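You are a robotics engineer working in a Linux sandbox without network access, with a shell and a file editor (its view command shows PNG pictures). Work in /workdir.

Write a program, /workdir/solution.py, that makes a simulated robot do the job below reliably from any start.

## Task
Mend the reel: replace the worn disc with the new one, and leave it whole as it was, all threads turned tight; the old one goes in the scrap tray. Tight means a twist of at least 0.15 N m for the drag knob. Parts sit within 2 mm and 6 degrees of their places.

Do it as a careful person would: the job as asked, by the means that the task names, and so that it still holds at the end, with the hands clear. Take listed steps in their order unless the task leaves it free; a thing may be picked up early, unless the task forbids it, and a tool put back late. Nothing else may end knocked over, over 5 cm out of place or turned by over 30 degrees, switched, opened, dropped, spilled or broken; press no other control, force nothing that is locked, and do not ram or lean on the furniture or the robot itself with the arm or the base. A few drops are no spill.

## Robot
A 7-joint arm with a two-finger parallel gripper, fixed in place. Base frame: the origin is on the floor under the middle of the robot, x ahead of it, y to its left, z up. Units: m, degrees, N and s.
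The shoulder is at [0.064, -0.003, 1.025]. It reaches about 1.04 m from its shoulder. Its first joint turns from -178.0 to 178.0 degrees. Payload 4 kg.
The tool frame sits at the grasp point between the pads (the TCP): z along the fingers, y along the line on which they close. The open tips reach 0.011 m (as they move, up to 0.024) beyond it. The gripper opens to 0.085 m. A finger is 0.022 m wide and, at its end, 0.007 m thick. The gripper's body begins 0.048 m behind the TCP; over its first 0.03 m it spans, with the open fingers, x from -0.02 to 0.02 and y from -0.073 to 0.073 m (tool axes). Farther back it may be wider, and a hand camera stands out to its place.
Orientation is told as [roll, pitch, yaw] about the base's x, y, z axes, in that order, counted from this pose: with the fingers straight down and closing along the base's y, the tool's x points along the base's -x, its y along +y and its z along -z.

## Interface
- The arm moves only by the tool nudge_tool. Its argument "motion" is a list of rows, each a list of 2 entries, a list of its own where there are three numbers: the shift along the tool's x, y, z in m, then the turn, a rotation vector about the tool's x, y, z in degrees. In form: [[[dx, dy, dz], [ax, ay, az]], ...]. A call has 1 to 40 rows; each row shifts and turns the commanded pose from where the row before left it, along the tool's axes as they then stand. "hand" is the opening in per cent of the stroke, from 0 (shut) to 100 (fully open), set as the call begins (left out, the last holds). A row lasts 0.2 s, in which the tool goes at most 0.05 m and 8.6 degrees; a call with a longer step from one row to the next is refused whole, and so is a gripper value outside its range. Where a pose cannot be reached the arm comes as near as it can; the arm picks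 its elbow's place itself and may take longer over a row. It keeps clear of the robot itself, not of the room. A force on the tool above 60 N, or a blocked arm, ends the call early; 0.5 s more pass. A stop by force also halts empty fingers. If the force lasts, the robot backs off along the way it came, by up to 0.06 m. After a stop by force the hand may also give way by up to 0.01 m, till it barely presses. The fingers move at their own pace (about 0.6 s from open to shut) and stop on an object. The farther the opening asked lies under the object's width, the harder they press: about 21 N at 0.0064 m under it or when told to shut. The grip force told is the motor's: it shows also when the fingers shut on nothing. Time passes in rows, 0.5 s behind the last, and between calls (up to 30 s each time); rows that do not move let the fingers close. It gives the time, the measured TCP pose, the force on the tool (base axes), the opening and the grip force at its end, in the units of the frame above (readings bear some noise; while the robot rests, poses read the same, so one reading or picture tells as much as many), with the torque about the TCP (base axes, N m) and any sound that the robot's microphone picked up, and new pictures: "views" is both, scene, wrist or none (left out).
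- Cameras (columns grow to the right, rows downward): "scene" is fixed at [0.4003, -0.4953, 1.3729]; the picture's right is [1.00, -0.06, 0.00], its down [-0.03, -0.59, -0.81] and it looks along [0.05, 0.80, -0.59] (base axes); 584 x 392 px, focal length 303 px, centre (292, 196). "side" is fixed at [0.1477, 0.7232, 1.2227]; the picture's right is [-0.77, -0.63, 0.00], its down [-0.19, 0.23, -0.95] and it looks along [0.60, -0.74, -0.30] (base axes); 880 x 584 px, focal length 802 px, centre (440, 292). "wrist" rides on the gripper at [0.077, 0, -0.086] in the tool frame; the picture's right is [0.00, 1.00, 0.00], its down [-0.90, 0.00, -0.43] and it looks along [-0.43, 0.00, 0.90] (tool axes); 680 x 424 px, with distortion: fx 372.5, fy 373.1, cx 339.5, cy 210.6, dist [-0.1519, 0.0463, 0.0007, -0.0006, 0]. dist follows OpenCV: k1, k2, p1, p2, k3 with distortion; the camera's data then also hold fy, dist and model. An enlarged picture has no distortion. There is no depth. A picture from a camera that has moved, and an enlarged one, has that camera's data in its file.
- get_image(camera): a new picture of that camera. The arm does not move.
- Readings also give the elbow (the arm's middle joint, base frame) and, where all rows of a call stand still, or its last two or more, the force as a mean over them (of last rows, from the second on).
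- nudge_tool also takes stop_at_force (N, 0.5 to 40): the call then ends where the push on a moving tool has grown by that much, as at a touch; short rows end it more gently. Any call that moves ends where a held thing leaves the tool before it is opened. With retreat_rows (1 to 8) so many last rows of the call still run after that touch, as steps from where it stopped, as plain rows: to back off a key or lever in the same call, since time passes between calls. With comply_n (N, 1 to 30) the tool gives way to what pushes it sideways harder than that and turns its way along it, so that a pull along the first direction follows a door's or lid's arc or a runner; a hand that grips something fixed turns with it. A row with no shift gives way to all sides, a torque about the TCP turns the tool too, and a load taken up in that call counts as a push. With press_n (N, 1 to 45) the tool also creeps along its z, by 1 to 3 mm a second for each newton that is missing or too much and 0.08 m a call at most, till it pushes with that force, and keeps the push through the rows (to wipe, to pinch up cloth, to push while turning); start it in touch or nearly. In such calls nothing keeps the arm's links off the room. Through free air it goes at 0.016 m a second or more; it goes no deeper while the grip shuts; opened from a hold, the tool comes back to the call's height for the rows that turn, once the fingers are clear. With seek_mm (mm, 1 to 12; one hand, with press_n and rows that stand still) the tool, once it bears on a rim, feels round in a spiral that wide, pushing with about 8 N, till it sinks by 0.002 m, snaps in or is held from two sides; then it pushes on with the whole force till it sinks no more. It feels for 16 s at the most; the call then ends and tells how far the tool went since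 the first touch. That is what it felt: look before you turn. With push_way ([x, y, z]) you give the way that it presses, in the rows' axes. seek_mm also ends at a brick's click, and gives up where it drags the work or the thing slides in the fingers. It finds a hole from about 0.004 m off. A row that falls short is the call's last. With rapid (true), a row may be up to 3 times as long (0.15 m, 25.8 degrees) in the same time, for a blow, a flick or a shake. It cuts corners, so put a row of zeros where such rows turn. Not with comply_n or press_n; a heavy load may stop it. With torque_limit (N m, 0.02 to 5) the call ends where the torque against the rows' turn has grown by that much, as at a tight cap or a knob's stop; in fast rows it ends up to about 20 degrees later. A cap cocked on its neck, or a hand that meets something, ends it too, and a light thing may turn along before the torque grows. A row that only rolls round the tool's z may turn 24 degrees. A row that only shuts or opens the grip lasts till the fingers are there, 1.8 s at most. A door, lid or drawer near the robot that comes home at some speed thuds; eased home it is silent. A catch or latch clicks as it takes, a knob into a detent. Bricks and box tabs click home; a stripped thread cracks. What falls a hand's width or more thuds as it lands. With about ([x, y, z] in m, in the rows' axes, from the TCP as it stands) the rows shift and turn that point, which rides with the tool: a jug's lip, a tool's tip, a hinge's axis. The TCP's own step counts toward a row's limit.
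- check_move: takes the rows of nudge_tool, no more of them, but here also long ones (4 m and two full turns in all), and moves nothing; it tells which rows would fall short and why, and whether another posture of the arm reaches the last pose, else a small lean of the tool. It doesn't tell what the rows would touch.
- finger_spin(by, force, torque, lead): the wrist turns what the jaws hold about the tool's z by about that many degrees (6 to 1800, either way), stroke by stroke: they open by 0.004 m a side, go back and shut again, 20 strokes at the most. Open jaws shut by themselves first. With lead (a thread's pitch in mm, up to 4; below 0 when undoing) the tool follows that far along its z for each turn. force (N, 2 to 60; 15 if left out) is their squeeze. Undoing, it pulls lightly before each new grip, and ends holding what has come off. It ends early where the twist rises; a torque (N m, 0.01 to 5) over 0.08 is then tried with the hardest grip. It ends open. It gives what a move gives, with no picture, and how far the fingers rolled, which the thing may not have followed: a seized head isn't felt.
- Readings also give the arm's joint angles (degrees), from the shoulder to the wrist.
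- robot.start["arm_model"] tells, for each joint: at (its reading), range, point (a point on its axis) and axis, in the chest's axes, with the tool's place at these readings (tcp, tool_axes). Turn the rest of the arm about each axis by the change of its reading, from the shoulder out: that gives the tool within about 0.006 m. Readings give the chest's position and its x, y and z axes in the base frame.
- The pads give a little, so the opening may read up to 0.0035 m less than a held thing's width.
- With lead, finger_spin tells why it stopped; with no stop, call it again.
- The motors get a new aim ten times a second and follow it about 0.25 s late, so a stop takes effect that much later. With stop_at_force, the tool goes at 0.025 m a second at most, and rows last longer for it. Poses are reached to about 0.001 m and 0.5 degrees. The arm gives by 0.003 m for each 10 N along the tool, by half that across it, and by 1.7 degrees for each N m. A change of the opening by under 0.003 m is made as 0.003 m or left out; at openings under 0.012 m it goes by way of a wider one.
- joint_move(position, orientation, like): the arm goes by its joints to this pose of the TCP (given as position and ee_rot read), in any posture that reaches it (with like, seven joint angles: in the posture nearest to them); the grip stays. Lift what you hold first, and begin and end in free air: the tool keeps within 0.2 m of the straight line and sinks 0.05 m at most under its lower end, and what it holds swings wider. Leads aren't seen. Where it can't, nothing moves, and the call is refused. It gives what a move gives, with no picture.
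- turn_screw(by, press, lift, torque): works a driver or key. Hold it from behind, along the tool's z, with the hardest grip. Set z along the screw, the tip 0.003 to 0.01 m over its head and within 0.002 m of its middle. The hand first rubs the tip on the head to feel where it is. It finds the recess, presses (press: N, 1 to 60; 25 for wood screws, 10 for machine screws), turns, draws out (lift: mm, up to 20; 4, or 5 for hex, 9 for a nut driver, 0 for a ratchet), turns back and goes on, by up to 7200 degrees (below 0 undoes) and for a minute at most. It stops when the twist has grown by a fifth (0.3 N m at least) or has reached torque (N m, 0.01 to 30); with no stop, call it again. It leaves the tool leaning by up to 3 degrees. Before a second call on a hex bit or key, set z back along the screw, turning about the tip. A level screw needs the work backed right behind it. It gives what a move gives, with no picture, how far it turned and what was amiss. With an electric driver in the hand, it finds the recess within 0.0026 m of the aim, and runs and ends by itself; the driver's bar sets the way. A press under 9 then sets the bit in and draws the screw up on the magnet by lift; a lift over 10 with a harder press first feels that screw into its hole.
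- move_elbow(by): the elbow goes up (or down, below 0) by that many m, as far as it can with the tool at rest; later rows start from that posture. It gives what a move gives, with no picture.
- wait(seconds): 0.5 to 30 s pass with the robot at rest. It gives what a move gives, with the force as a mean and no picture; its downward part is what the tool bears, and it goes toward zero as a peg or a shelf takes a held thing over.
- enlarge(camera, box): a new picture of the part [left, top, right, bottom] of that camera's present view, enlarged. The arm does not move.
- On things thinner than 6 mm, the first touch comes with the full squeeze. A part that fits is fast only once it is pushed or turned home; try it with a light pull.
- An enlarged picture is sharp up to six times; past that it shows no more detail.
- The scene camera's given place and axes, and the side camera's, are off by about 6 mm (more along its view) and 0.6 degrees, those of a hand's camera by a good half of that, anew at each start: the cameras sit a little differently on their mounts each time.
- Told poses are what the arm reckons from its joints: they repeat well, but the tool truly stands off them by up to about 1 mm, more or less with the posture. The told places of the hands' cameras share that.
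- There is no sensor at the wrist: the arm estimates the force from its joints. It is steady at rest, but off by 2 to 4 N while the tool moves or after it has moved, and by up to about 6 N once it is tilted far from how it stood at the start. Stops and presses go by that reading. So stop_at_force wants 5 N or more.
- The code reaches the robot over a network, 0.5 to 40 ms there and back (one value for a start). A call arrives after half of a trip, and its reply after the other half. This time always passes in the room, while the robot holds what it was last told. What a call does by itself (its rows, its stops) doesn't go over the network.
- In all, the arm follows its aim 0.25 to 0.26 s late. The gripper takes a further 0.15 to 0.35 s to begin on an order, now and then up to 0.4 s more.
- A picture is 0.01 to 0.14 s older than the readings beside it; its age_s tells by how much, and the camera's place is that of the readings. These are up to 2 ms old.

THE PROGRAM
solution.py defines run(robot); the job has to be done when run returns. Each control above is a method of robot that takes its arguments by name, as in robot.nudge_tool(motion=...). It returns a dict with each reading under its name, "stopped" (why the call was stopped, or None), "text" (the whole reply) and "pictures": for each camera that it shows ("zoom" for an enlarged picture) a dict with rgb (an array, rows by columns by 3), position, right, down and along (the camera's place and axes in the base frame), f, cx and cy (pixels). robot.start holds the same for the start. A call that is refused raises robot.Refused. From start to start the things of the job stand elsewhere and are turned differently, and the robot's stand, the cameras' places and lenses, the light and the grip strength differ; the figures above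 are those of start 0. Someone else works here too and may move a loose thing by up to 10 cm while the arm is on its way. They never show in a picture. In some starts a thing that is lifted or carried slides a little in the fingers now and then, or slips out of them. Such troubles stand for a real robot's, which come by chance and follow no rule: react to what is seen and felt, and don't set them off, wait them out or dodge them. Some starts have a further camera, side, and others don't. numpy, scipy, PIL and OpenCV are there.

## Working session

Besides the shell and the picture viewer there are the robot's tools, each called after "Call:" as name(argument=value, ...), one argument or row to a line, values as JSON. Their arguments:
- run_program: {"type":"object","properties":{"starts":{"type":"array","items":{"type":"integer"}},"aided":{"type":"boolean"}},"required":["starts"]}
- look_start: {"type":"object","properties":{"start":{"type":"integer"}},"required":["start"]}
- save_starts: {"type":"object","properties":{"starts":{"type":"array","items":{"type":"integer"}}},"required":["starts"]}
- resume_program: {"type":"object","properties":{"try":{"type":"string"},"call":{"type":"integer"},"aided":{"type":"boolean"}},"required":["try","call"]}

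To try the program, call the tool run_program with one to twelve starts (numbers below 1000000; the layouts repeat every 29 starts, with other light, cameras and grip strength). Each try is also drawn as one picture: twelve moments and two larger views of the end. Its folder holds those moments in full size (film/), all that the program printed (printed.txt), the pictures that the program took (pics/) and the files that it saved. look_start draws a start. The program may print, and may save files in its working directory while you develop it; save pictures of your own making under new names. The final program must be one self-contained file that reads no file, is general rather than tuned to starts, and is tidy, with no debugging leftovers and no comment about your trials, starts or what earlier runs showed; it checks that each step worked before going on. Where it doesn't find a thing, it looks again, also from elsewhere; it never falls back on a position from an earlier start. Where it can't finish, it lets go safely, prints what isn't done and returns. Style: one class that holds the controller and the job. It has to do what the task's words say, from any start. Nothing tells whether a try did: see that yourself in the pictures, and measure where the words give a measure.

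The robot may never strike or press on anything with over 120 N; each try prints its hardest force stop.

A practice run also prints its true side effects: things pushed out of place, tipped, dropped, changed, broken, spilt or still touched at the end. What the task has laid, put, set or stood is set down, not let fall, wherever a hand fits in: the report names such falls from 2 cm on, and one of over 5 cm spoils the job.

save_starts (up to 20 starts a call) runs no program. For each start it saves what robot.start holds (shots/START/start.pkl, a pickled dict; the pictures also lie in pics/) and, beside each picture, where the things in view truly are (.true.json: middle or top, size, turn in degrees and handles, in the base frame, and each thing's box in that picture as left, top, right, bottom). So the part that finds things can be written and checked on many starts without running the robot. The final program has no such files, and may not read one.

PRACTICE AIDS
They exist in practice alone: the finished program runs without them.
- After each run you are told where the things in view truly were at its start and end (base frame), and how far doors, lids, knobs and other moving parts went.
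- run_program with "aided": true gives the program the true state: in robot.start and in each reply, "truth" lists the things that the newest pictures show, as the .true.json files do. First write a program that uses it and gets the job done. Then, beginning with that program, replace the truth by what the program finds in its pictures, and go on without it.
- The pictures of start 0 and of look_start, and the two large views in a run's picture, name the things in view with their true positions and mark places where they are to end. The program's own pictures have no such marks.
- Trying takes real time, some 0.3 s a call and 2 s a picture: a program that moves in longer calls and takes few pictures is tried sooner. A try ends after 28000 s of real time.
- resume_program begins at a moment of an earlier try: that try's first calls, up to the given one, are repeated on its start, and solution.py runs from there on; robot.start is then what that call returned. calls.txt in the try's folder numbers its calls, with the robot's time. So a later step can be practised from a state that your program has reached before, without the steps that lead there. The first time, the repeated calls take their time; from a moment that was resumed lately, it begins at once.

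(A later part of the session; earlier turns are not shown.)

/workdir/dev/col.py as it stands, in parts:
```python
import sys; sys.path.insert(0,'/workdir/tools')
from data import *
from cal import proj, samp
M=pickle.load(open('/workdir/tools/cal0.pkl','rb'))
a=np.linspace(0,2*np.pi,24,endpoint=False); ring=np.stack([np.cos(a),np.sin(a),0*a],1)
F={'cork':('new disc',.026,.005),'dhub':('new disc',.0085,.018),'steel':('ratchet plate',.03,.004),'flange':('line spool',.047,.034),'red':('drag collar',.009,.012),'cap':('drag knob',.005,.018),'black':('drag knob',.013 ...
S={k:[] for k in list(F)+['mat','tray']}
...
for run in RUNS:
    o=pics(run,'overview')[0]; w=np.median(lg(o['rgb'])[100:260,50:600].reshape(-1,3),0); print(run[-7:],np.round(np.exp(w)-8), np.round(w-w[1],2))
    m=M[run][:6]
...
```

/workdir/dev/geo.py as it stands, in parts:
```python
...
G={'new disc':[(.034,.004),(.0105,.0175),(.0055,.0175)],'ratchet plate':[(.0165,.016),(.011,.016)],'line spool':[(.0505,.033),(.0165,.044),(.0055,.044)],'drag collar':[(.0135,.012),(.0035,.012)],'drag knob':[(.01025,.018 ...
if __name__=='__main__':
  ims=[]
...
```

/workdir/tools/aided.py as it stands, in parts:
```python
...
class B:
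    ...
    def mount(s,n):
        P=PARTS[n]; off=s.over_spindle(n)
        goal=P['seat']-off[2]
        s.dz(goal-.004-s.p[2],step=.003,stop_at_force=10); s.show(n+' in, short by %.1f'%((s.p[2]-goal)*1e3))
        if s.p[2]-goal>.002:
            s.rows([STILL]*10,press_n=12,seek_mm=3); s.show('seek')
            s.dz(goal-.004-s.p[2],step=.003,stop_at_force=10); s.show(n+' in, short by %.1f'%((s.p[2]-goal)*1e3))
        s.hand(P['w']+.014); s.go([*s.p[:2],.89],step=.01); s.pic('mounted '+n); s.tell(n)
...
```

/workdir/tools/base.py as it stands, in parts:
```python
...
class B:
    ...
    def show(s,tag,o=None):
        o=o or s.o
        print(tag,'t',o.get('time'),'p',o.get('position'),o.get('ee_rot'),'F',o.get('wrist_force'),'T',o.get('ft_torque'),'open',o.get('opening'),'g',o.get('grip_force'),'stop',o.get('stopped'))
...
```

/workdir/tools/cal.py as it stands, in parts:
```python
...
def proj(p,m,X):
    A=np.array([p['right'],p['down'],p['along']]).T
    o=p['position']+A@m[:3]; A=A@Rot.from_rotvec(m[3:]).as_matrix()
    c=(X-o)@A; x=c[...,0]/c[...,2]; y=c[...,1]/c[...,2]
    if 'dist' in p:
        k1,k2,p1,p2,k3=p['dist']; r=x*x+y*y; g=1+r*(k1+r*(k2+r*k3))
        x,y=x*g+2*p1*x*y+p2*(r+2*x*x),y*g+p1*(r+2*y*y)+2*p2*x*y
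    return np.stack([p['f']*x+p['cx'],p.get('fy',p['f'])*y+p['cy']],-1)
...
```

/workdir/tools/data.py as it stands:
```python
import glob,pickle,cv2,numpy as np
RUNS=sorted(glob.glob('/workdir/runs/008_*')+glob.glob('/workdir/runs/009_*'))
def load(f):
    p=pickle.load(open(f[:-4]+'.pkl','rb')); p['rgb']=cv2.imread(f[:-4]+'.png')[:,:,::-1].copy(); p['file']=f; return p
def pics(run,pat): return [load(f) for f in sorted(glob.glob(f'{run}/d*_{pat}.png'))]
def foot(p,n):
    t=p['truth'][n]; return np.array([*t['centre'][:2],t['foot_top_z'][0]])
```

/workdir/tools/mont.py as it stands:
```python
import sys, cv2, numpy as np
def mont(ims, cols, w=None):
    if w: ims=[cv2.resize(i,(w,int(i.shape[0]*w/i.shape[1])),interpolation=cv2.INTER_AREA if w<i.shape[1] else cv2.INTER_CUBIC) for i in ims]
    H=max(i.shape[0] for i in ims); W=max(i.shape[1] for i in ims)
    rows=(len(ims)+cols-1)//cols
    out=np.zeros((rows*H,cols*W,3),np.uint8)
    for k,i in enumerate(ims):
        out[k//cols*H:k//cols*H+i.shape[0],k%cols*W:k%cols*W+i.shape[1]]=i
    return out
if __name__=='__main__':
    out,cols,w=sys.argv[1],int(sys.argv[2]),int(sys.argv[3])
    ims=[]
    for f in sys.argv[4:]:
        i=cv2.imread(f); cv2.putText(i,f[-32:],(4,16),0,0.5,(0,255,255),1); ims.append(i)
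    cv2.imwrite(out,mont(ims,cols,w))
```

View /workdir/view/a.png

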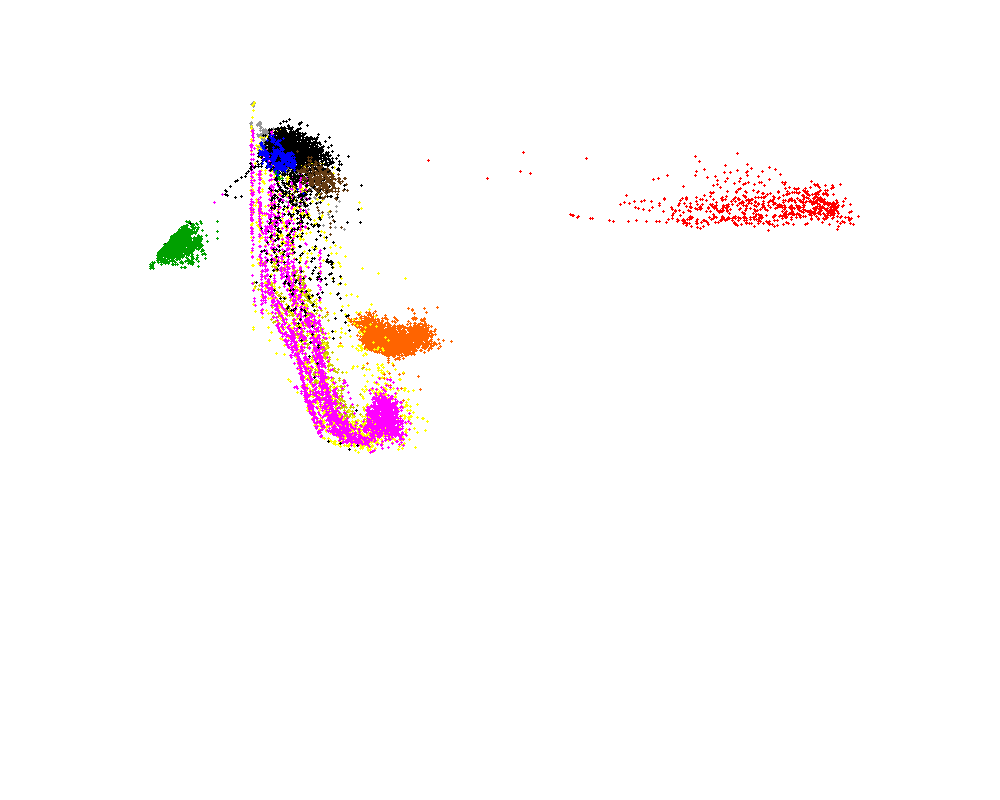

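```bash
cd /workdir; cat > dev/vision.py <<'E'
"""Replace the worn drag disc of a fly reel, by sight of the wrist camera and by touch."""
from functools import lru_cache
from types import SimpleNamespace as Record

import cv2
import numpy as np
from scipy.optimize import least_squares
from scipy.spatial.transform import Rotation

UP = np.array([0.0, 0.0, 1.0])
RANDOM = np.random.default_rng(0)

# The parts, in mm about their own axis with the foot at height 0.
#   solids: cylinders (radius, from, to)       rings: circles that show as edges (radius, height)
#   faces: (colour, radius, height)            seat: height of the foot over the bench, on the reel
#   width: what the fingers grip               tip: height of the fingertips over the foot
SHAPES = {
    "drag knob": dict(
        solids=[(17.0, 0, 15.5), (15.8, 15, 18)], rings=[(10.2, 18), (10.2, 18), (16.2, 17.4), (17.2, 1)],
        faces=[("brass", 6, 18), ("black", 13, 18), ("black", 17, 8), ("black", 11, 0)],
        seat=104, width=34, tip=2),
    "drag collar": dict(
        solids=[(13.9, 0, 12)], rings=[(3.5, 11.2), (13.9, 11.7), (13.9, 0.5), (3.5, 0)],
        faces=[("red", 9, 12), ("red", 13.9, 6), ("red", 9, 0)],
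        seat=92, width=27.5, tip=1),
    "line spool": dict(
        solids=[(52, 31, 33.6), (17, 33, 45), (50, 0, 3), (38, 3, 31)],
        rings=[(52, 33.4), (52, 33.4), (16.7, 44.9), (5.6, 43.8), (50, 2), (18, 0)],
        faces=[("brass", 11, 45), ("brass", 20, 33.6), ("brass", 47, 33.6), ("brass", 30, 0), ("brass", 45, 0)],
        seat=48, width=33.5, tip=34),
    "ratchet plate": dict(
        solids=[(40, 0, 4), (17, 4, 16)], rings=[(11.5, 15), (16.8, 15.6), (40.5, 3), (11.5, 1)],
        faces=[("steel", 14.5, 16), ("steel", 24, 4), ("steel", 35, 4), ("steel", 18, 0), ("steel", 33, 0)],
        seat=40, width=33.5, tip=5),
    "worn disc": dict(
        solids=[(35.5, 0, 4), (10.5, 4, 17.5)], rings=[(5.5, 16.6), (10.4, 17.4), (35.5, 4), (5.5, 0)],
        faces=[("brass", 8.5, 17.5), ("brown", 20, 4), ("brown", 31, 4), ("brown", 25, 0)],
        seat=36, width=21.3, tip=5.5),
    "new disc": dict(
        solids=[(35.5, 0, 4), (10.5, 4, 17.5)], rings=[(5.5, 16.6), (10.4, 17.4), (35.5, 4), (5.5, 0)],
        faces=[("brass", 8.5, 17.5), ("cork", 20, 4), ("cork", 31, 4), ("cork", 25, 0)],
        seat=36, width=21.3, tip=5.5),
}
PARTS = {name: Record(name=name, radius=max(s[0] for s in shape["solids"]) / 1e3,
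                      height=max(s[2] for s in shape["solids"]) / 1e3,
                      **{key: shape[key] / 1e3 for key in ("seat", "width", "tip")})
         for name, shape in SHAPES.items()}
COLOURS = ("mat", "red", "cork", "brass", "steel", "black", "brown")


def unit(v):
    return v / np.maximum(np.linalg.norm(v, axis=-1, keepdims=True), 1e-9)


def circle(radius, height, count):
    angle = (np.arange(count) + 0.5) * 2 * np.pi / count
    return np.stack([radius * np.cos(angle), radius * np.sin(angle), np.full(count, height)], 1)


def log_colour(rgb):
    return np.log(cv2.GaussianBlur(rgb.astype(np.float32), (0, 0), 1.0) + 8)


def colour_maps(rgb, mat):
    """One 0/1 map for each of COLOURS. Hues are taken against the mat's, which cancels the cast."""
    level = log_colour(rgb) - mat
    warm, cool, light = level[..., 0] - level[..., 1], level[..., 2] - level[..., 1], level[..., 1]
    grey = (warm > 0.08) & (warm < 0.42) & (cool > 0.08)
    maps = dict(mat=(warm < 0.09) & (cool > -0.12) & (cool < 0.15),
                red=(warm > 0.75) & (cool > -0.1),
                cork=(warm > 0.33) & (warm < 0.75) & (cool > -0.36) & (cool < 0.0),
                brass=(warm > 0.1) & (warm < 0.75) & (cool < -0.05) | (rgb[..., 0] > 235),
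                steel=grey, black=grey & (light < -0.1),
                brown=(warm > 0.22) & (warm < 0.55) & (cool > 0.0) & (cool < 0.26) & (light < 0.1))
    return np.stack([maps[colour] for colour in COLOURS])


def edge_field(rgb):
    """Edge directions as doubled-angle vectors, about 1 long on a clear edge of either sign."""
    level = cv2.GaussianBlur(np.log(rgb + 15), (0, 0), 1.0)
    dx, dy = cv2.Sobel(level, -1, 1, 0) / 8, cv2.Sobel(level, -1, 0, 1) / 8
    xx, yy, xy = (dx * dx).sum(2), (dy * dy).sum(2), (dx * dy).sum(2)
    power = xx + yy
    return np.dstack([xx - yy, 2 * xy]) / (0.7 * power + 0.6 * cv2.GaussianBlur(power, (0, 0), 3) + 0.001)[..., None]


def camera_of(picture, mount):
    """A picture's camera, corrected by the mount's error (a shift and a turn, in its own axes)."""
    axes = np.array([picture["right"], picture["down"], picture["along"]]).T
    return Record(origin=picture["position"] + axes @ mount[:3],
                  axes=axes @ Rotation.from_rotvec(mount[3:]).as_matrix(),
                  focal=np.array([picture["f"], picture.get("fy", picture["f"])]),
                  centre=np.array([picture["cx"], picture["cy"]]),
                  distortion=np.array(picture.get("dist", np.zeros(5))))


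def view_of(picture, mount, mat):
    view = camera_of(picture, mount)
    view.picture, view.colours, view.edges = picture, colour_maps(picture["rgb"], mat), []
    rgb = picture["rgb"].astype(np.float32)
    for _ in range(4):
        view.edges.append(edge_field(rgb))
        rgb = cv2.pyrDown(rgb)
    return view


def project(view, points):
    """Pixels (column, row) of points in the base frame."""
    local = ((points - view.origin) @ view.axes).astype(np.float32)
    depth = np.maximum(local[..., 2], 0.01)
    x, y = local[..., 0] / depth, local[..., 1] / depth
    k1, k2, p1, p2, k3 = view.distortion.tolist()
    if k1:
        r = x * x + y * y
        gain = 1 + r * (k1 + r * (k2 + r * k3))
        x, y = x * gain + 2 * p1 * x * y + p2 * (r + 2 * x * x), y * gain + p1 * (r + 2 * y * y) + 2 * p2 * x * y
    return (np.stack([x, y], -1) * view.focal + view.centre).astype(np.float32)


def on_plane(view, pixels, height):
    """The points at that height which the pixels show."""
    flat = ((np.asarray(pixels, float) - view.centre) / view.focal).reshape(-1, 1, 2)
    flat = cv2.undistortPoints(flat, np.eye(3), view.distortion)[:, 0]
    rays = np.c_[flat, np.ones(len(flat))] @ view.axes.T
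    return view.origin + rays * ((height - view.origin[2]) / np.minimum(rays[:, 2], -0.01))[:, None]


def colour_at(view, colour, pixels):
    """Whether the pixels have the colours (indices into COLOURS); False outside the picture."""
    _, rows, columns = view.colours.shape
    x, y = np.rint(pixels[..., 0]).astype(int), np.rint(pixels[..., 1]).astype(int)
    inside = (x >= 0) & (x < columns) & (y >= 0) & (y < rows)
    return inside & view.colours[colour, np.clip(y, 0, rows - 1), np.clip(x, 0, columns - 1)]


def edge_at(view, points, tangents, blur):
    """How well the picture's edges run along the tangents, judged at a coarseness of blur metres."""
    pixels = project(view, points)
    along = project(view, points + 0.0005 * tangents) - pixels
    distance = np.linalg.norm(points[0, 0] - view.origin)
    level = int(np.clip(np.round(np.log2(blur / distance * view.focal[0])), 0, len(view.edges) - 1))
    field = cv2.remap(view.edges[level], pixels / 2 ** level, None, cv2.INTER_LINEAR)
    x, y = along[..., 0], along[..., 1]
    return (field[..., 0] * (y * y - x * x) - field[..., 1] * 2 * x * y) / (x * x + y * y + 1e-9)


def in_sight(solids, points, eyes):
    """For each eye, which of the points no solid hides."""
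    rays = eyes[:, None] - points
    clear = np.ones(rays.shape[:2], bool)
    nearest = -(points * rays)[..., :2].sum(-1) / (rays[..., :2] ** 2).sum(-1)
    for radius, low, high in solids:
        ends = np.sort([(z - points[:, 2]) / (rays[..., 2] + 1e-9) for z in (low + 1.2, high - 1.2)], 0)
        first, last = np.maximum(ends[0], 0), ends[1]
        at = np.clip(nearest, first, last)
        clear &= (first >= last) | (np.linalg.norm((points + at[..., None] * rays)[..., :2], axis=-1) > radius - 0.7)
    return clear


@lru_cache(maxsize=None)
def template(name, distance):
    """A part's edge and face points, and their weights for an eye in its x-z plane at each elevation."""
    shape = SHAPES[name]
    points = np.concatenate([circle(r, z, 32) for r, z in shape["rings"]])
    tangents = unit(np.cross(UP, points))
    walls = [(0, side * r, z) for r, low, high in shape["solids"] for side in (-1, 1)
             for z in np.arange(low + 2, high - 1, 3)]
    points, tangents = np.r_[points, walls], np.r_[tangents, [UP] * len(walls)]
    faces = np.concatenate([circle(r, z, 12) for _, r, z in shape["faces"]])
    elevation = np.radians(np.linspace(-89, 89, 90))
    eyes = distance * np.stack([np.cos(elevation), 0 * elevation, np.sin(elevation)], 1)
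    edge_weight = in_sight(shape["solids"], points, eyes).astype(np.float32)
    edge_weight[:, -len(walls):] *= np.cos(elevation)[:, None] ** 2
    face_weight = in_sight(shape["solids"], faces, eyes).astype(np.float32)
    return Record(points=points / 1e3, tangents=tangents, faces=faces / 1e3,
                  colours=np.repeat([COLOURS.index(face[0]) for face in shape["faces"]], 12),
                  edge_weight=edge_weight / edge_weight.sum(1, keepdims=True),
                  face_weight=face_weight / np.maximum(face_weight.sum(1, keepdims=True), 1))


def likeness(views, part, feet, axes, blur=None):
    """How well the part shows in the views at each pose: by colour, and with blur by its edges too."""
    total = 0
    for view in views:
        sight = view.origin - feet
        model = template(part.name, 30 * int(np.linalg.norm(sight, axis=1).mean() / 0.03 + 1))
        across = unit(np.cross(axes, sight))
        frames = np.stack([np.cross(across, axes), across, axes], 1)
        elevation = np.degrees(np.arcsin(np.clip((unit(sight) * axes).sum(1), -1, 1)))
        row = np.clip((elevation + 90) // 2, 0, 89).astype(int)
        pixels = project(view, feet[:, None] + model.faces @ frames)
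        score = (colour_at(view, model.colours, pixels) * model.face_weight[row]).sum(1)
        if blur:
            edges = edge_at(view, feet[:, None] + model.points @ frames, model.tangents @ frames, blur)
            score = (edges * model.edge_weight[row]).sum(1) * np.minimum(0.3 + score, 1)
        total = total + score
    return total / len(views)


def climb(score, best, spread, rounds=8):
    """The peak of score near best, by drawing samples ever closer round the best ones so far."""
    shape, peak = np.diag(spread), -np.inf
    for _ in range(rounds):
        samples = best + np.r_[np.zeros((1, len(best))), RANDOM.normal(size=(160, len(best)))] @ shape
        scores = score(samples)
        elite = samples[np.argsort(-scores)[:16]]
        best, peak = elite[0], scores.max()
        shape = 0.35 * shape + 0.65 * np.linalg.cholesky(np.cov((elite / (spread + 1e-12)).T) + 1e-6 * np.eye(len(best))).T * spread
    return best, peak


def refine(views, part, foot, axis, shift, rise, lean):
    """The part's best pose within about shift (across its axis), rise (along it) and lean (rad)."""
    first = unit(np.cross(axis, [0.6, 0.8, 0.01]))
    basis = np.array([first, np.cross(axis, first), axis])

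    def poses(steps):
        axes = unit(axis + steps[:, 3:] @ basis[:2])
        return foot + steps[:, :3] @ basis + (axis - axes) * part.height * 0.8, axes

    step, spread = np.zeros(5), np.array([shift, shift, rise, lean, lean])
    while True:
        blur = max(spread[0] / 2.5, 0.0002)
        step, score = climb(lambda steps: likeness(views, part, *poses(steps), blur), step, spread)
        if blur == 0.0002:
            feet, axes = poses(step[None])
            return Record(foot=feet[0], axis=axes[0], score=score)
        spread = spread * [0.4, 0.4, 0.6, 0.6, 0.6]


def search(views, part, near, within, low, high=None):
    """The part's likeliest pose round near: upright with its foot at low, or anyhow from low to high."""
    view = views[0]
    own = view.colours[sorted({COLOURS.index(face[0]) for face in SHAPES[part.name]["faces"]})].any(0)
    size = part.radius / np.linalg.norm(view.origin - [*near[:2], low]) * view.focal[0]
    rows, columns = np.nonzero(cv2.blur(own.astype(np.float32), (int(size * 1.3) + 1,) * 2) > 0.4)
    pixels = np.c_[columns, rows]
    if len(pixels):
        pixels = pixels[np.linalg.norm(on_plane(view, pixels, low + part.height / 2)[:, :2] - near[:2], axis=1) < within]
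    if not len(pixels):
        return Record(foot=np.array([*near[:2], low]), axis=UP, score=0.0)
    count = 8000 if high is None else 60000
    pixels = pixels[RANDOM.integers(len(pixels), size=count)] + RANDOM.uniform(-0.5, 0.5, (count, 2))
    axes = np.tile(UP, (count, 1))
    if high is not None:
        axes = unit(RANDOM.normal(size=(count, 3)) + 1.5 * UP * (RANDOM.random((count, 1)) < 0.5))
    clearance = np.abs(axes[:, 2]) * part.height / 2 + np.hypot(axes[:, 0], axes[:, 1]) * part.radius * 0.8
    middles = on_plane(view, pixels, low + clearance + RANDOM.uniform(0, (high or low) - low, count))
    keep = np.argsort(-likeness(views, part, middles - axes * part.height / 2, axes) - RANDOM.uniform(0, 0.2, count))[:count // 3]
    middles, axes = middles[keep], axes[keep]
    free, step = float(high is not None), part.radius / 10 + 0.001
    for survivors in (400, 150, 60, 24):
        scores = np.concatenate([likeness(views, part, (middles - axes * part.height / 2)[i:i + 4000], axes[i:i + 4000], step)
                                 for i in range(0, len(axes), 4000)])
        order = np.argsort(-scores)
        cells = np.floor(np.c_[middles / (2 * step), axes / 0.3][order])
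        keep = order[np.sort(np.unique(cells, axis=0, return_index=True)[1])[:survivors]]
        best = middles[keep[0]] - axes[keep[0]] * part.height / 2, axes[keep[0]]
        step *= 0.7
        middles, axes = np.repeat(middles[keep], 16, 0), np.repeat(axes[keep], 16, 0)
        noise = RANDOM.normal(size=(2, len(axes), 3)) * (np.arange(len(axes)) % 16 > 0)[:, None]
        middles = middles + noise[0] * step * [1, 1, free] + unit(view.origin - middles) * noise[1, :, :1] * 2 * step * free
        axes = unit(axes + noise[1] * step / part.radius * free)
    return refine(views, part, *best, step * 2, 0.002 + 0.002 * free, 0.02 + 0.08 * free)
E
cat > dev/t1.py <<'E'
import sys,time; sys.path[:0]=['/workdir/tools','/workdir/dev']
from data import *
from vision import *
M=pickle.load(open('/workdir/tools/cal0.pkl','rb'))
def matof(run): return np.median(log_colour(pics(run,'overview')[0]['rgb'])[100:260,50:600].reshape(-1,3),0)
def draw(v,n,s,im=None):
    im=v.picture['rgb'][:,:,::-1].copy() if im is None else im
    f=unit(np.cross(s.axis,[.6,.8,.01])); B=np.array([f,np.cross(s.axis,f),s.axis])
    for r,z in SHAPES[n]['rings']:
        for u in project(v,s.foot+circle(r,z,40)/1e3@B): cv2.circle(im,(int(round(u[0])),int(round(u[1]))),1,(255,0,255),-1)
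    return im
if __name__=='__main__':
  pat=sys.argv[1]; mode=sys.argv[2]
  for n in PARTS:
    out=[]; t0=time.time()
    for run in RUNS:
        mat=matof(run)
        for p in pics(run,pat+'_'+n.replace(' ','_'))[-1:]:
            if n not in p['truth']: continue
            f=foot(p,n)
            if f[2]>.74: continue
            v=view_of(p,M[run][:6],mat)
            s=search([v],PARTS[n],f+[.03,.02,0],.15,f[2],None if mode=='u' else f[2]+.05)
            out.append([*(s.foot-f)*1e3,np.degrees(np.arccos(s.axis[2])),s.score*100])
    if out: print(n,'%.1fs'%((time.time()-t0)/len(out))); print(np.round(np.array(out).T,1))
E
cat > dev/np_opts.py <<'E'
E
sed -i 's/^M=pickle/np.set_printoptions(linewidth=200,suppress=True)\nM=pickle/' dev/t1.py; time python3 dev/t1.py near u
```

```text
drag knob 0.2s
[[-1.3  0.2 -1.3 -0.9 -2.3 -1.7  0.8 -1.  -2.3]
 [-2.2 -0.3  0.5  0.2  0.6 -0.1 -0.4  0.4  0.8]
 [-0.1 -0.9 -2.6 -1.3 -2.9 -0.8 -0.9 -1.  -2.6]
 [ 1.2  0.3  0.7  0.9  0.6  0.6  1.5  0.6  0.5]
 [91.5 91.8 98.  89.5 93.9 94.3 92.  92.6 92.4]]
drag collar 0.2s
[[-2.  -0.1 -0.4 -0.4 -0.3 -0.7  0.9 -0.4 -0.5]
 [-1.7  0.5  0.9  0.5 -0.5 -0.5 -0.7  0.2  1.7]
 [-0.2 -0.7 -0.6 -0.3 -0.2 -0.1  0.1 -0.2 -1. ]
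 [ 2.3  3.8  1.2  1.9  1.4  1.7  1.8  2.3  2.4]
 [90.5 90.2 95.2 88.1 93.3 90.2 93.6 92.2 89.5]]
line spool 0.3s
[[ 1.1 -0.7  2.4  0.9  0.7 -0.2  0.6  1.1  1.   1.3  0.5]
 [-3.5 -2.9 -0.3 -0.5  0.9  0.6 -0.2 -0.7 -0.1 -0.5  0.3]
 [ 4.1 -0.1  1.   1.1 -1.   0.2  0.   0.8  0.7  0.6  0.2]
 [ 4.1  0.4  1.6  0.6  1.1  0.6  0.9  1.   1.3  0.4  0.8]
 [89.4 86.7 78.9 83.3 81.3 86.5 87.8 86.2 85.3 87.4 86.6]]
ratchet plate 0.2s
[[ 3.1  2.9 -0.3 -0.4 -0.  -1.4 -1.2 -0.2  2.6  1.2  1.7]
 [-1.  -2.1 -0.5  0.2  0.7  0.2  0.8  1.  -0.5 -0.1  1.1]
 [ 2.7  6.   0.4 -0.6 -1.4 -2.1 -2.1 -0.   3.4  2.3  4. ]
 [ 0.5  1.   1.9  1.8  1.5  1.7  0.5  0.4  1.1  1.5  2.6]
 [62.5 67.2 67.6 63.3 57.6 56.2 59.6 60.6 57.5 62.4 60.5]]
new disc 0.2s
[[  0.4  -1.8   0.8   1.    0.7   0.6   0.2  -0.5   0.1   0.9   1.3   0.4]
 [ -1.   -1.2  -0.6  -0.1   0.2   0.9   0.6   0.4   0.7  -1.3  -0.1   0.7]
 [ -0.3   0.9   1.    1.3  -0.3   1.2   0.3   1.   -0.2   2.    1.6  -0.2]
 [  1.3   0.9   0.9   1.    0.3   0.4   0.6   0.7   0.9   0.4   0.5   0.7]
 [ 95.7 100.   97.1 100.8 101.5 100.9  99.2 100.   97.6  94.4  96.7  98.9]]
real	0m12.346s
user	0m11.701s
sys	0m0.853s
```

```bash
cd /workdir; python3 dev/t1.py over g; python3 dev/t1.py nearz u
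cat > dev/t2.py <<'E'
from t1 import *
# false positives: look everywhere for every part in pictures; report the best score away from the true place
import collections
res=collections.defaultdict(list); ims=[]
for run in RUNS[3::2]:
    mat=matof(run)
    for p in pics(run,'overview')+pics(run,'bare')+pics(run,'over_drag_collar')[:1]+pics(run,'over_line_spool')[-1:]:
        v=view_of(p,M[run][:6],mat)
        for n in PARTS:
            for hi in (None,.79):
                s=search([v],PARTS[n],p['tcp'],.6,.73,hi)
                t=p['truth'].get(n); ok=t and 'centre' in t and np.linalg.norm(s.foot-foot(p,n))<.015
                res[n,hi,bool(ok)].append(round(float(s.score),2))
                if not ok and s.score>.42:
                    im=draw(v,n,s); cv2.putText(im,'%s %.2f %s'%(n,s.score,hi),(5,20),0,.7,(0,255,255),2); ims.append((s.score,im))
for k in sorted(res,key=str): print(k,sorted(res[k]))
from mont import mont
cv2.imwrite('/workdir/view/a.png',mont([i for s,i in sorted(ims,key=lambda x:-x[0])[:20]],4,480))
E
cd dev; time python3 t2.py
```

```text
drag knob 0.8s
[[-8.   2.3 -1.6  2.2  1.7  3.4 -3.1  0.5  1.5]
 [-0.6 -1.2 -0.2 -0.1 -0.7 -1.6 -0.7 -0.5  0.3]
 [-7.8  4.8 -4.6  4.3  4.2  8.9 -5.6  1.9  2.4]
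 [14.3  5.4  3.4  4.5  6.5  8.1  2.2  4.6  5.8]
 [96.7 94.7 98.5 93.4 94.  94.5 97.6 93.6 95. ]]
drag collar 0.7s
[[ -4.7  -6.   -3.4  -3.4  -6.5  -7.1  -5.6  -2.4  -6.2]
 [ -2.1  -0.5   1.1   0.7  -0.3  -0.8  -1.1   0.8   0.6]
 [  4.5  -6.6   1.6   3.9  -7.5  -8.   -8.9   4.6  -8.4]
 [166.3  17.6 161.3 161.4  16.5  18.   17.1 161.5  18. ]
 [101.8 100.9  98.9 101.4  99.7 102.1  99.  101.3 100. ]]
line spool 1.1s
[[  1.8  -0.    1.7   0.2   0.9   0.5   0.5   1.5   1.5   1.6   4.8]
 [ -3.4  -3.1  -0.4  -0.3   1.3   1.1  -0.2  -1.1  -1.1  -0.5   2.3]
 [  5.6   1.3   2.8   1.4  -0.1   1.4   0.4   0.4   0.3   1.6  45.7]
 [  3.9   1.6   0.8   0.5   0.8   0.6   1.2   0.5   0.9   0.8 166.4]
 [ 86.   88.   89.   89.5  89.1  88.3  92.1  90.1  89.6  88.5  61.1]]
ratchet plate 0.8s
[[  1.4  -1.6  -0.6   0.1  -0.2  -0.7  -0.6   0.1   2.1  -0.   -1. ]
 [ -1.6  -1.9   0.5  -0.7   0.3   0.1   0.7   0.5  -0.9  -0.6   1.4]
 [ 17.3  16.3  16.9  17.2  13.3  15.6  13.7  16.8  20.1  17.5  13.5]
 [170.6 171.6 172.  172.3 172.4 172.3 171.5 171.  172.4 170.6 171.7]
 [ 80.   80.2  83.2  72.   65.1  77.   70.4  75.9  68.4  79.3  68.1]]
new disc 0.7s
[[  3.   -0.7   1.9  20.2   0.4   1.5   1.4  -1.    3.4   1.9   2.4   2.2]
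 [ -1.4  -1.6  -0.9  -7.9   0.3   0.9   0.6   0.3  -0.5  -1.7   0.4   1.5]
 [ 24.1  23.3  23.2  24.   -0.6  21.9  22.8   1.6  26.1  22.5  24.   24.2]
 [172.1 172.4 172.3  95.7   0.5 176.8 171.9   0.5 170.3 174.7 172.2 173.7]
 [ 95.   94.9  96.   51.2 103.4  93.8  96.  103.1  93.9  93.2  94.5  95.8]]
drag knob 0.2s
[[-1.5 -0.7 -1.1 -0.9 -1.  -1.8 -1.6 -0.8 -2.1]
 [-2.5 -0.8  0.3  0.   0.5 -0.2 -0.5  0.   0.6]
 [-0.6 -1.9 -2.3 -1.7 -1.3 -1.1 -3.2 -0.9 -2.6]
 [ 0.4  1.3  0.7  0.3  0.9  0.7  1.1  0.6  0.4]
 [88.6 88.7 92.5 90.6 91.  91.8 89.2 91.  90. ]]
drag collar 0.1s
[[-1.7  0.8 -0.7 -0.9 -0.8 -0.8  0.4 -0.6 -0.2]
 [-2.1  0.1  0.5  0.4 -0.8 -0.7 -0.9 -0.   1.2]
 [ 0.5  0.3 -0.8 -0.7 -0.3 -0.4 -0.7 -0.8 -0.5]
 [ 2.1  1.8  1.8  2.1  2.   1.7  1.4  2.   1. ]
 [86.  85.2 88.7 85.8 87.6 87.4 88.6 87.2 84.1]]
line spool 0.3s
[[ 1.2 -0.2  0.8  0.7  0.6 -0.6  0.4  0.2  0.2  1.3 -0.1]
 [-3.5 -3.3 -0.5 -0.6  0.6  0.3 -0.2 -1.  -0.7 -0.8  0.3]
 [ 3.5 -0.1  0.1  0.6 -0.9 -0.4 -0.1 -0.  -0.2  0.5 -0.9]
 [ 3.3  0.8  0.7  0.8  0.9  0.8  0.6  0.7  1.2  0.6  0.5]
 [61.7 65.7 60.4 66.2 65.9 67.2 66.5 66.5 65.9 67.2 65.1]]
ratchet plate 0.2s
[[ 1.9 -0.5  0.3  0.5 -1.9 -0.4 -0.1  0.6  1.2  1.1 -0. ]
 [-1.4 -2.5 -1.2 -0.1 -0.1  0.4  0.6  0.3 -1.  -0.1  0.9]
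 [ 1.1  1.3  1.4  1.5 -3.9  0.3  0.7  1.3  1.2  1.5  1.4]
 [ 1.1  2.1  1.3  1.   0.3  1.4  1.4  0.8  0.7  1.9  1.1]
 [57.8 60.9 57.7 60.9 55.  53.7 56.9 58.3 60.5 51.9 57.8]]
new disc 0.2s
[[-0.5 -2.8  1.2 -0.1 -0.2 -0.3 -0.8 -1.8 -0.6  0.9  0.1 -0.9]
 [-1.2 -1.5 -0.9 -0.5 -0.   0.8  0.3  0.1  0.2 -1.5 -0.5  0.1]
 [-1.3 -0.4  1.7 -0.1 -1.5 -0.2 -1.1 -0.5 -1.4  2.1 -0.3 -1.6]
 [ 0.6  1.   0.3  1.   0.5  0.9  0.6  0.7  0.2  0.5  0.8  0.4]
 [87.6 85.  77.9 84.9 90.3 83.7 81.4 86.8 86.4 80.7 82.5 82.7]]
('drag collar', 0.79, False) [0.0, 0.0, 0.0, 0.0, 0.0, 0.0, 0.0, 0.0, 0.0, 0.45, 0.5, 0.5, 0.53, 0.55, 0.64, 0.65, 0.65, 0.65]
('drag collar', 0.79, True) [0.91]
('drag collar', None, False) [0.0, 0.0, 0.0, 0.0, 0.0, 0.0, 0.0, 0.0, 0.0, 0.33, 0.35, 0.37, 0.46, 0.46, 0.49, 0.49, 0.5]
('drag collar', None, True) [0.36, 0.91]
('drag knob', 0.79, False) [0.74, 0.8, 0.8, 0.82, 0.83, 0.83, 0.84, 0.84, 0.85, 0.85, 0.85, 0.86, 0.87, 0.87]
('drag knob', 0.79, True) [0.89, 0.92, 0.92, 0.93, 0.94]
('drag knob', None, False) [0.56, 0.57, 0.59, 0.59, 0.62]
('drag knob', None, True) [0.89, 0.9, 0.91, 0.92, 0.92, 0.93, 0.93, 0.93, 0.94, 0.94, 0.94, 0.94, 0.95, 0.95]
('line spool', 0.79, False) [0.37, 0.38, 0.52, 0.53, 0.54, 0.54, 0.58, 0.59, 0.59, 0.62, 0.62, 0.63, 0.64, 0.65, 0.66, 0.76, 0.78]
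('line spool', 0.79, True) [0.89, 0.9]
('line spool', None, False) [0.21, 0.24, 0.25, 0.26, 0.26, 0.26, 0.33, 0.34, 0.38, 0.41, 0.42]
('line spool', None, True) [0.73, 0.75, 0.76, 0.77, 0.88, 0.88, 0.89, 0.9]
('new disc', 0.79, False) [0.62, 0.64, 0.67, 0.67, 0.68, 0.68, 0.7, 0.72, 0.74, 0.75, 0.75, 0.91, 0.99, 1.0, 1.02, 1.04]
('new disc', 0.79, True) [0.84, 0.86, 0.86]
('new disc', None, False) [0.17, 0.18, 0.18, 0.19]
('new disc', None, True) [0.71, 0.73, 0.73, 0.75, 0.82, 0.84, 0.85, 0.86, 0.86, 0.87, 0.87, 0.88, 0.89, 0.9, 0.9]
('ratchet plate', 0.79, False) [0.62, 0.69, 0.69, 0.72, 0.72, 0.73, 0.74, 0.74, 0.75, 0.75, 0.79, 0.81, 0.81, 0.82, 0.82, 0.91, 0.92, 0.92, 0.93]
('ratchet plate', None, False) [0.14, 0.15, 0.16, 0.16, 0.17, 0.17, 0.2, 0.23, 0.23, 0.23, 0.26, 0.26, 0.27, 0.27, 0.28, 0.28, 0.3, 0.33, 0.37]
('worn disc', 0.79, False) [0.34, 0.41, 0.43, 0.44, 0.59, 0.6, 0.64, 0.66, 0.68, 0.69, 0.69, 0.7, 0.7, 0.81, 0.81, 0.86, 0.87, 0.87, 0.87]
('worn disc', None, False) [0.17, 0.17, 0.17, 0.18, 0.32, 0.34, 0.35, 0.45, 0.46, 0.53, 0.55, 0.55, 0.55, 0.56, 0.56, 0.57, 0.57, 0.57, 0.58]
real	1m30.295s
user	1m34.833s
sys	0m13.261s
```

View /workdir/view/a.png

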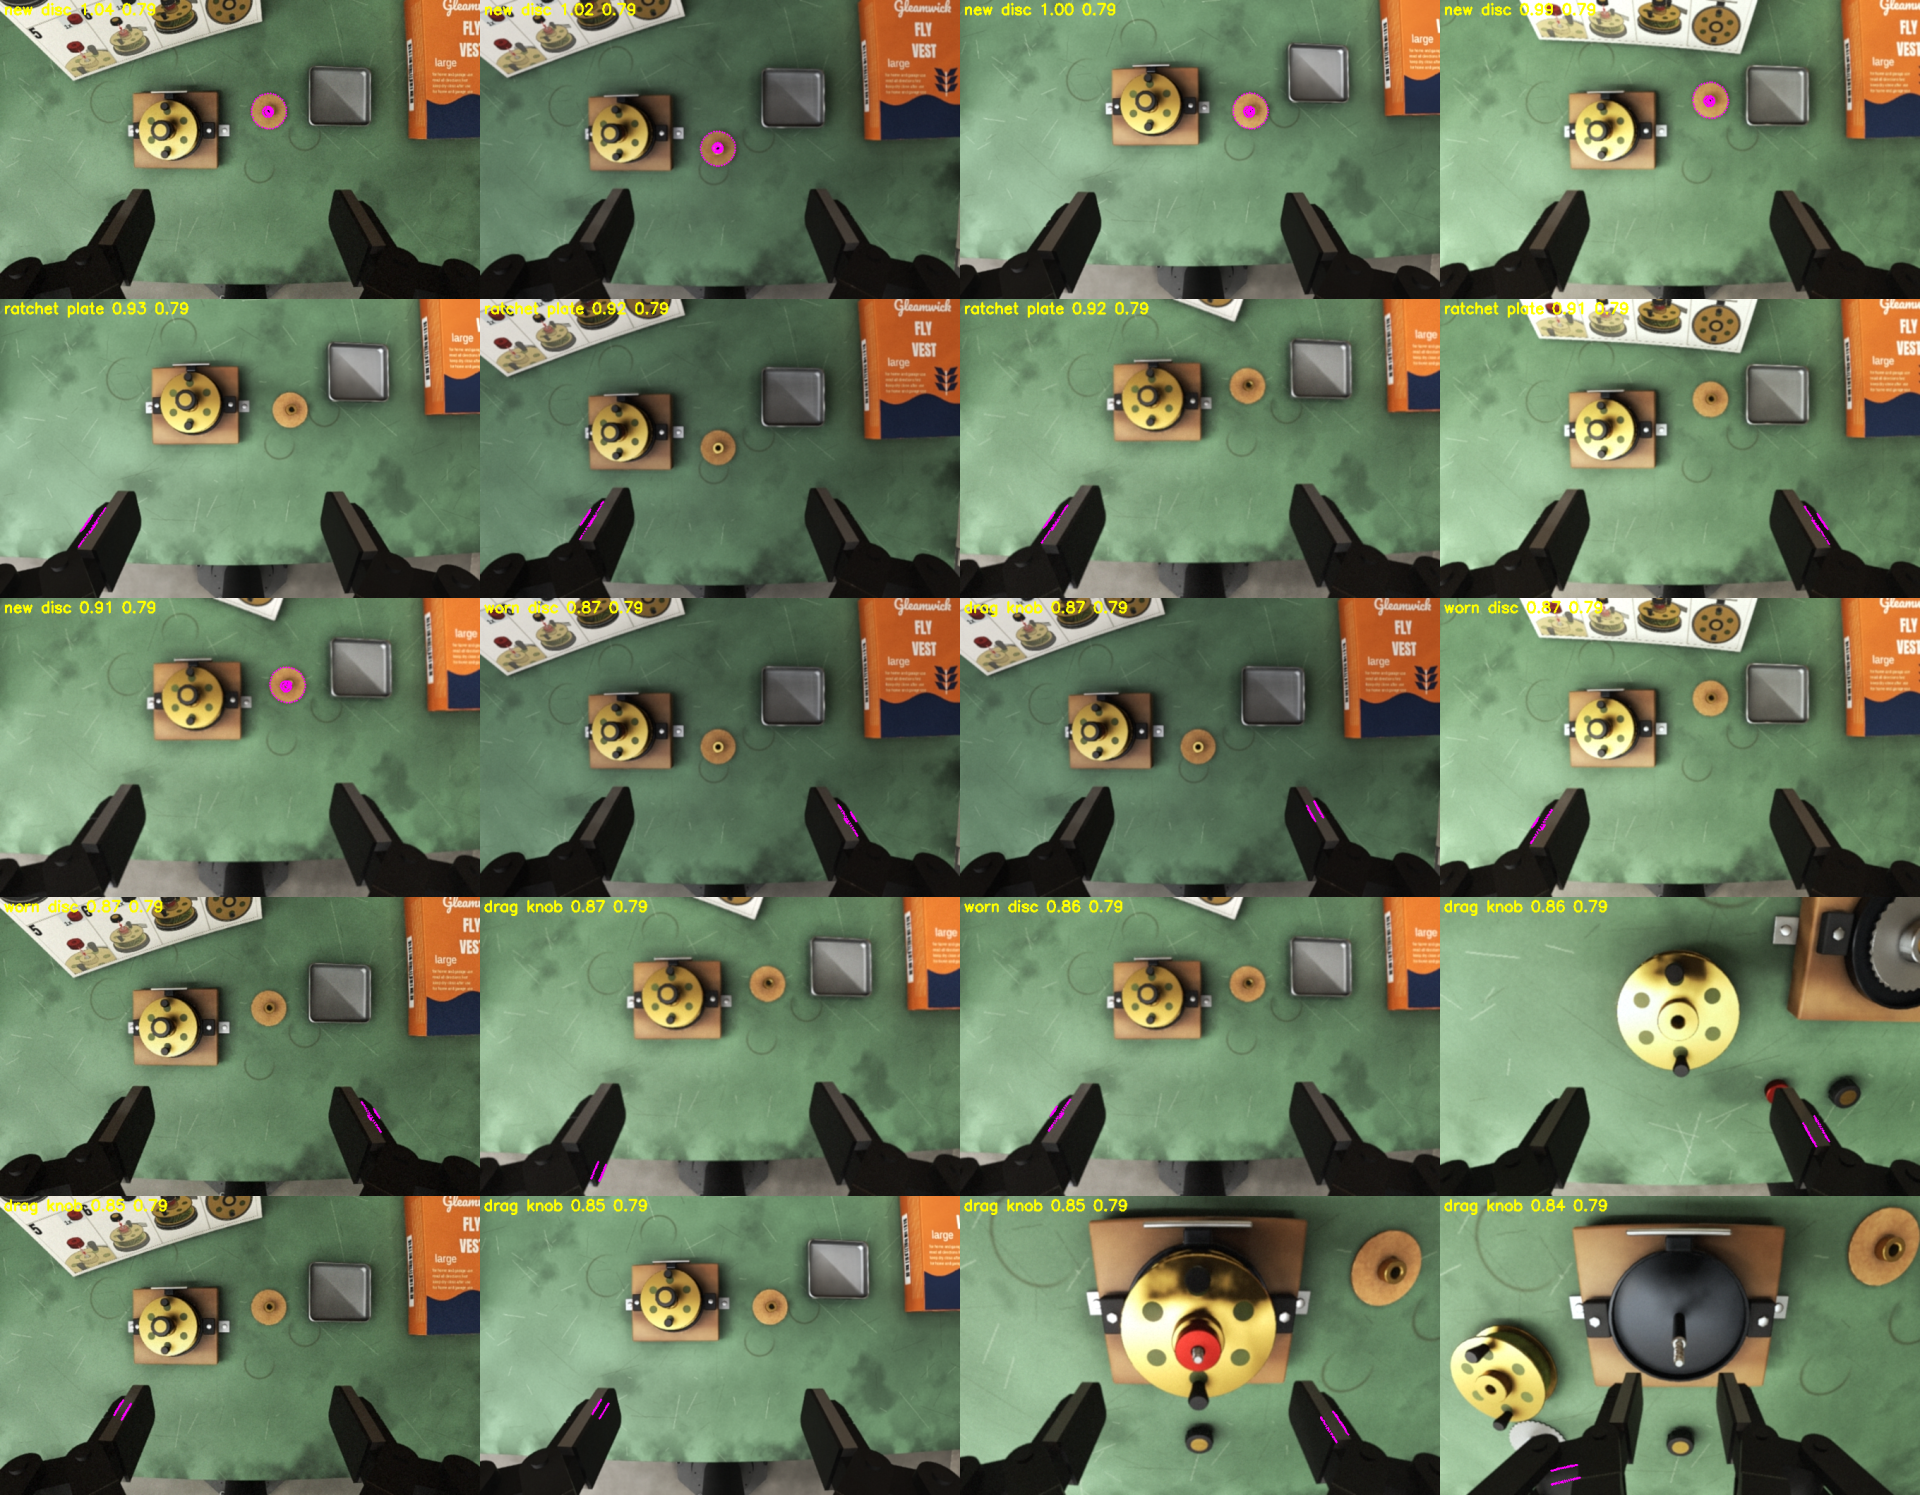

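```bash
cd /workdir/dev; cat > t3.py <<'E'
from t1 import *
from mont import mont
def finger(opening):
    y=opening/2; tip=np.sqrt(.0571**2-(y-.005)**2)-.0325
    pad=[(.011,y,tip),(.011,y+.008,tip),(.011,y+.016,tip-.02),(.012,y+.022,tip-.042),(.012,y,tip-.042)]
    link=[(.02,y+.002,tip-.04),(.014,y+.033,tip-.046),(.014,.045+y/2+.005,-.07),(.02,.008,-.07)]
    return [np.array([(sx*a,sy*b,c) for a,b,c in piece for sx in(-1,1)]) for piece in(pad,link) for sy in(-1,1)]
ims=[]
for run in RUNS[4:6]:
  for pat in('near_drag_knob','put_line_spool','bare'):
    p=pics(run,pat)[0]; v=camera_of(p,M[run][:6]); im=p['rgb'][:,:,::-1].copy()
    for h in finger(p['opening']):
        h=np.concatenate([h[i]+(h-h[i])*t for i in range(len(h)) for t in(0,.25,.5)]); h=h[(( h@p['R'].T+p['tcp']-v.origin)@v.axes)[:,2]>.03]
        u=project(v,h@p['R'].T+p['tcp']); cv2.polylines(im,[cv2.convexHull(u.astype(np.int32))],True,(255,0,255),1)
    ims.append(im)
cv2.imwrite('/workdir/view/a.png',mont(ims,3,640))
# handles
acc=0
rs=np.arange(.032,.043,.0005); hs=np.arange(.048,.060,.001); qs=np.arange(.004,.009,.0005)
for run in RUNS[3:11]:
    for p in pics(run,'near_line_spool')[-1:]:
        v=view_of(p,M[run][:6],matof(run)); s=search([v],PARTS['line spool'],p['tcp'],.1,.73); th=np.radians(p['truth']['line spool']['yaw']+90); d=np.array([np.cos(th),np.sin(th),0])
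        P=np.array([np.concatenate([s.foot+sg*r*d+circle(q,h,16) for sg in(-1,1)]) for r in rs for h in hs for q in qs]); T=np.tile(unit(np.cross(UP,circle(1,0,16))),(2,1))
        acc=acc+edge_at(v,P,T,.0003).mean(1).reshape(len(rs),len(hs),len(qs))
i=np.unravel_index(acc.argmax(),acc.shape); print(rs[i[0]],hs[i[1]],qs[i[2]],acc.max()/8)
E
python3 t3.py
```

```text
0.04100000000000001 0.054000000000000006 0.006000000000000002 0.51602405
```

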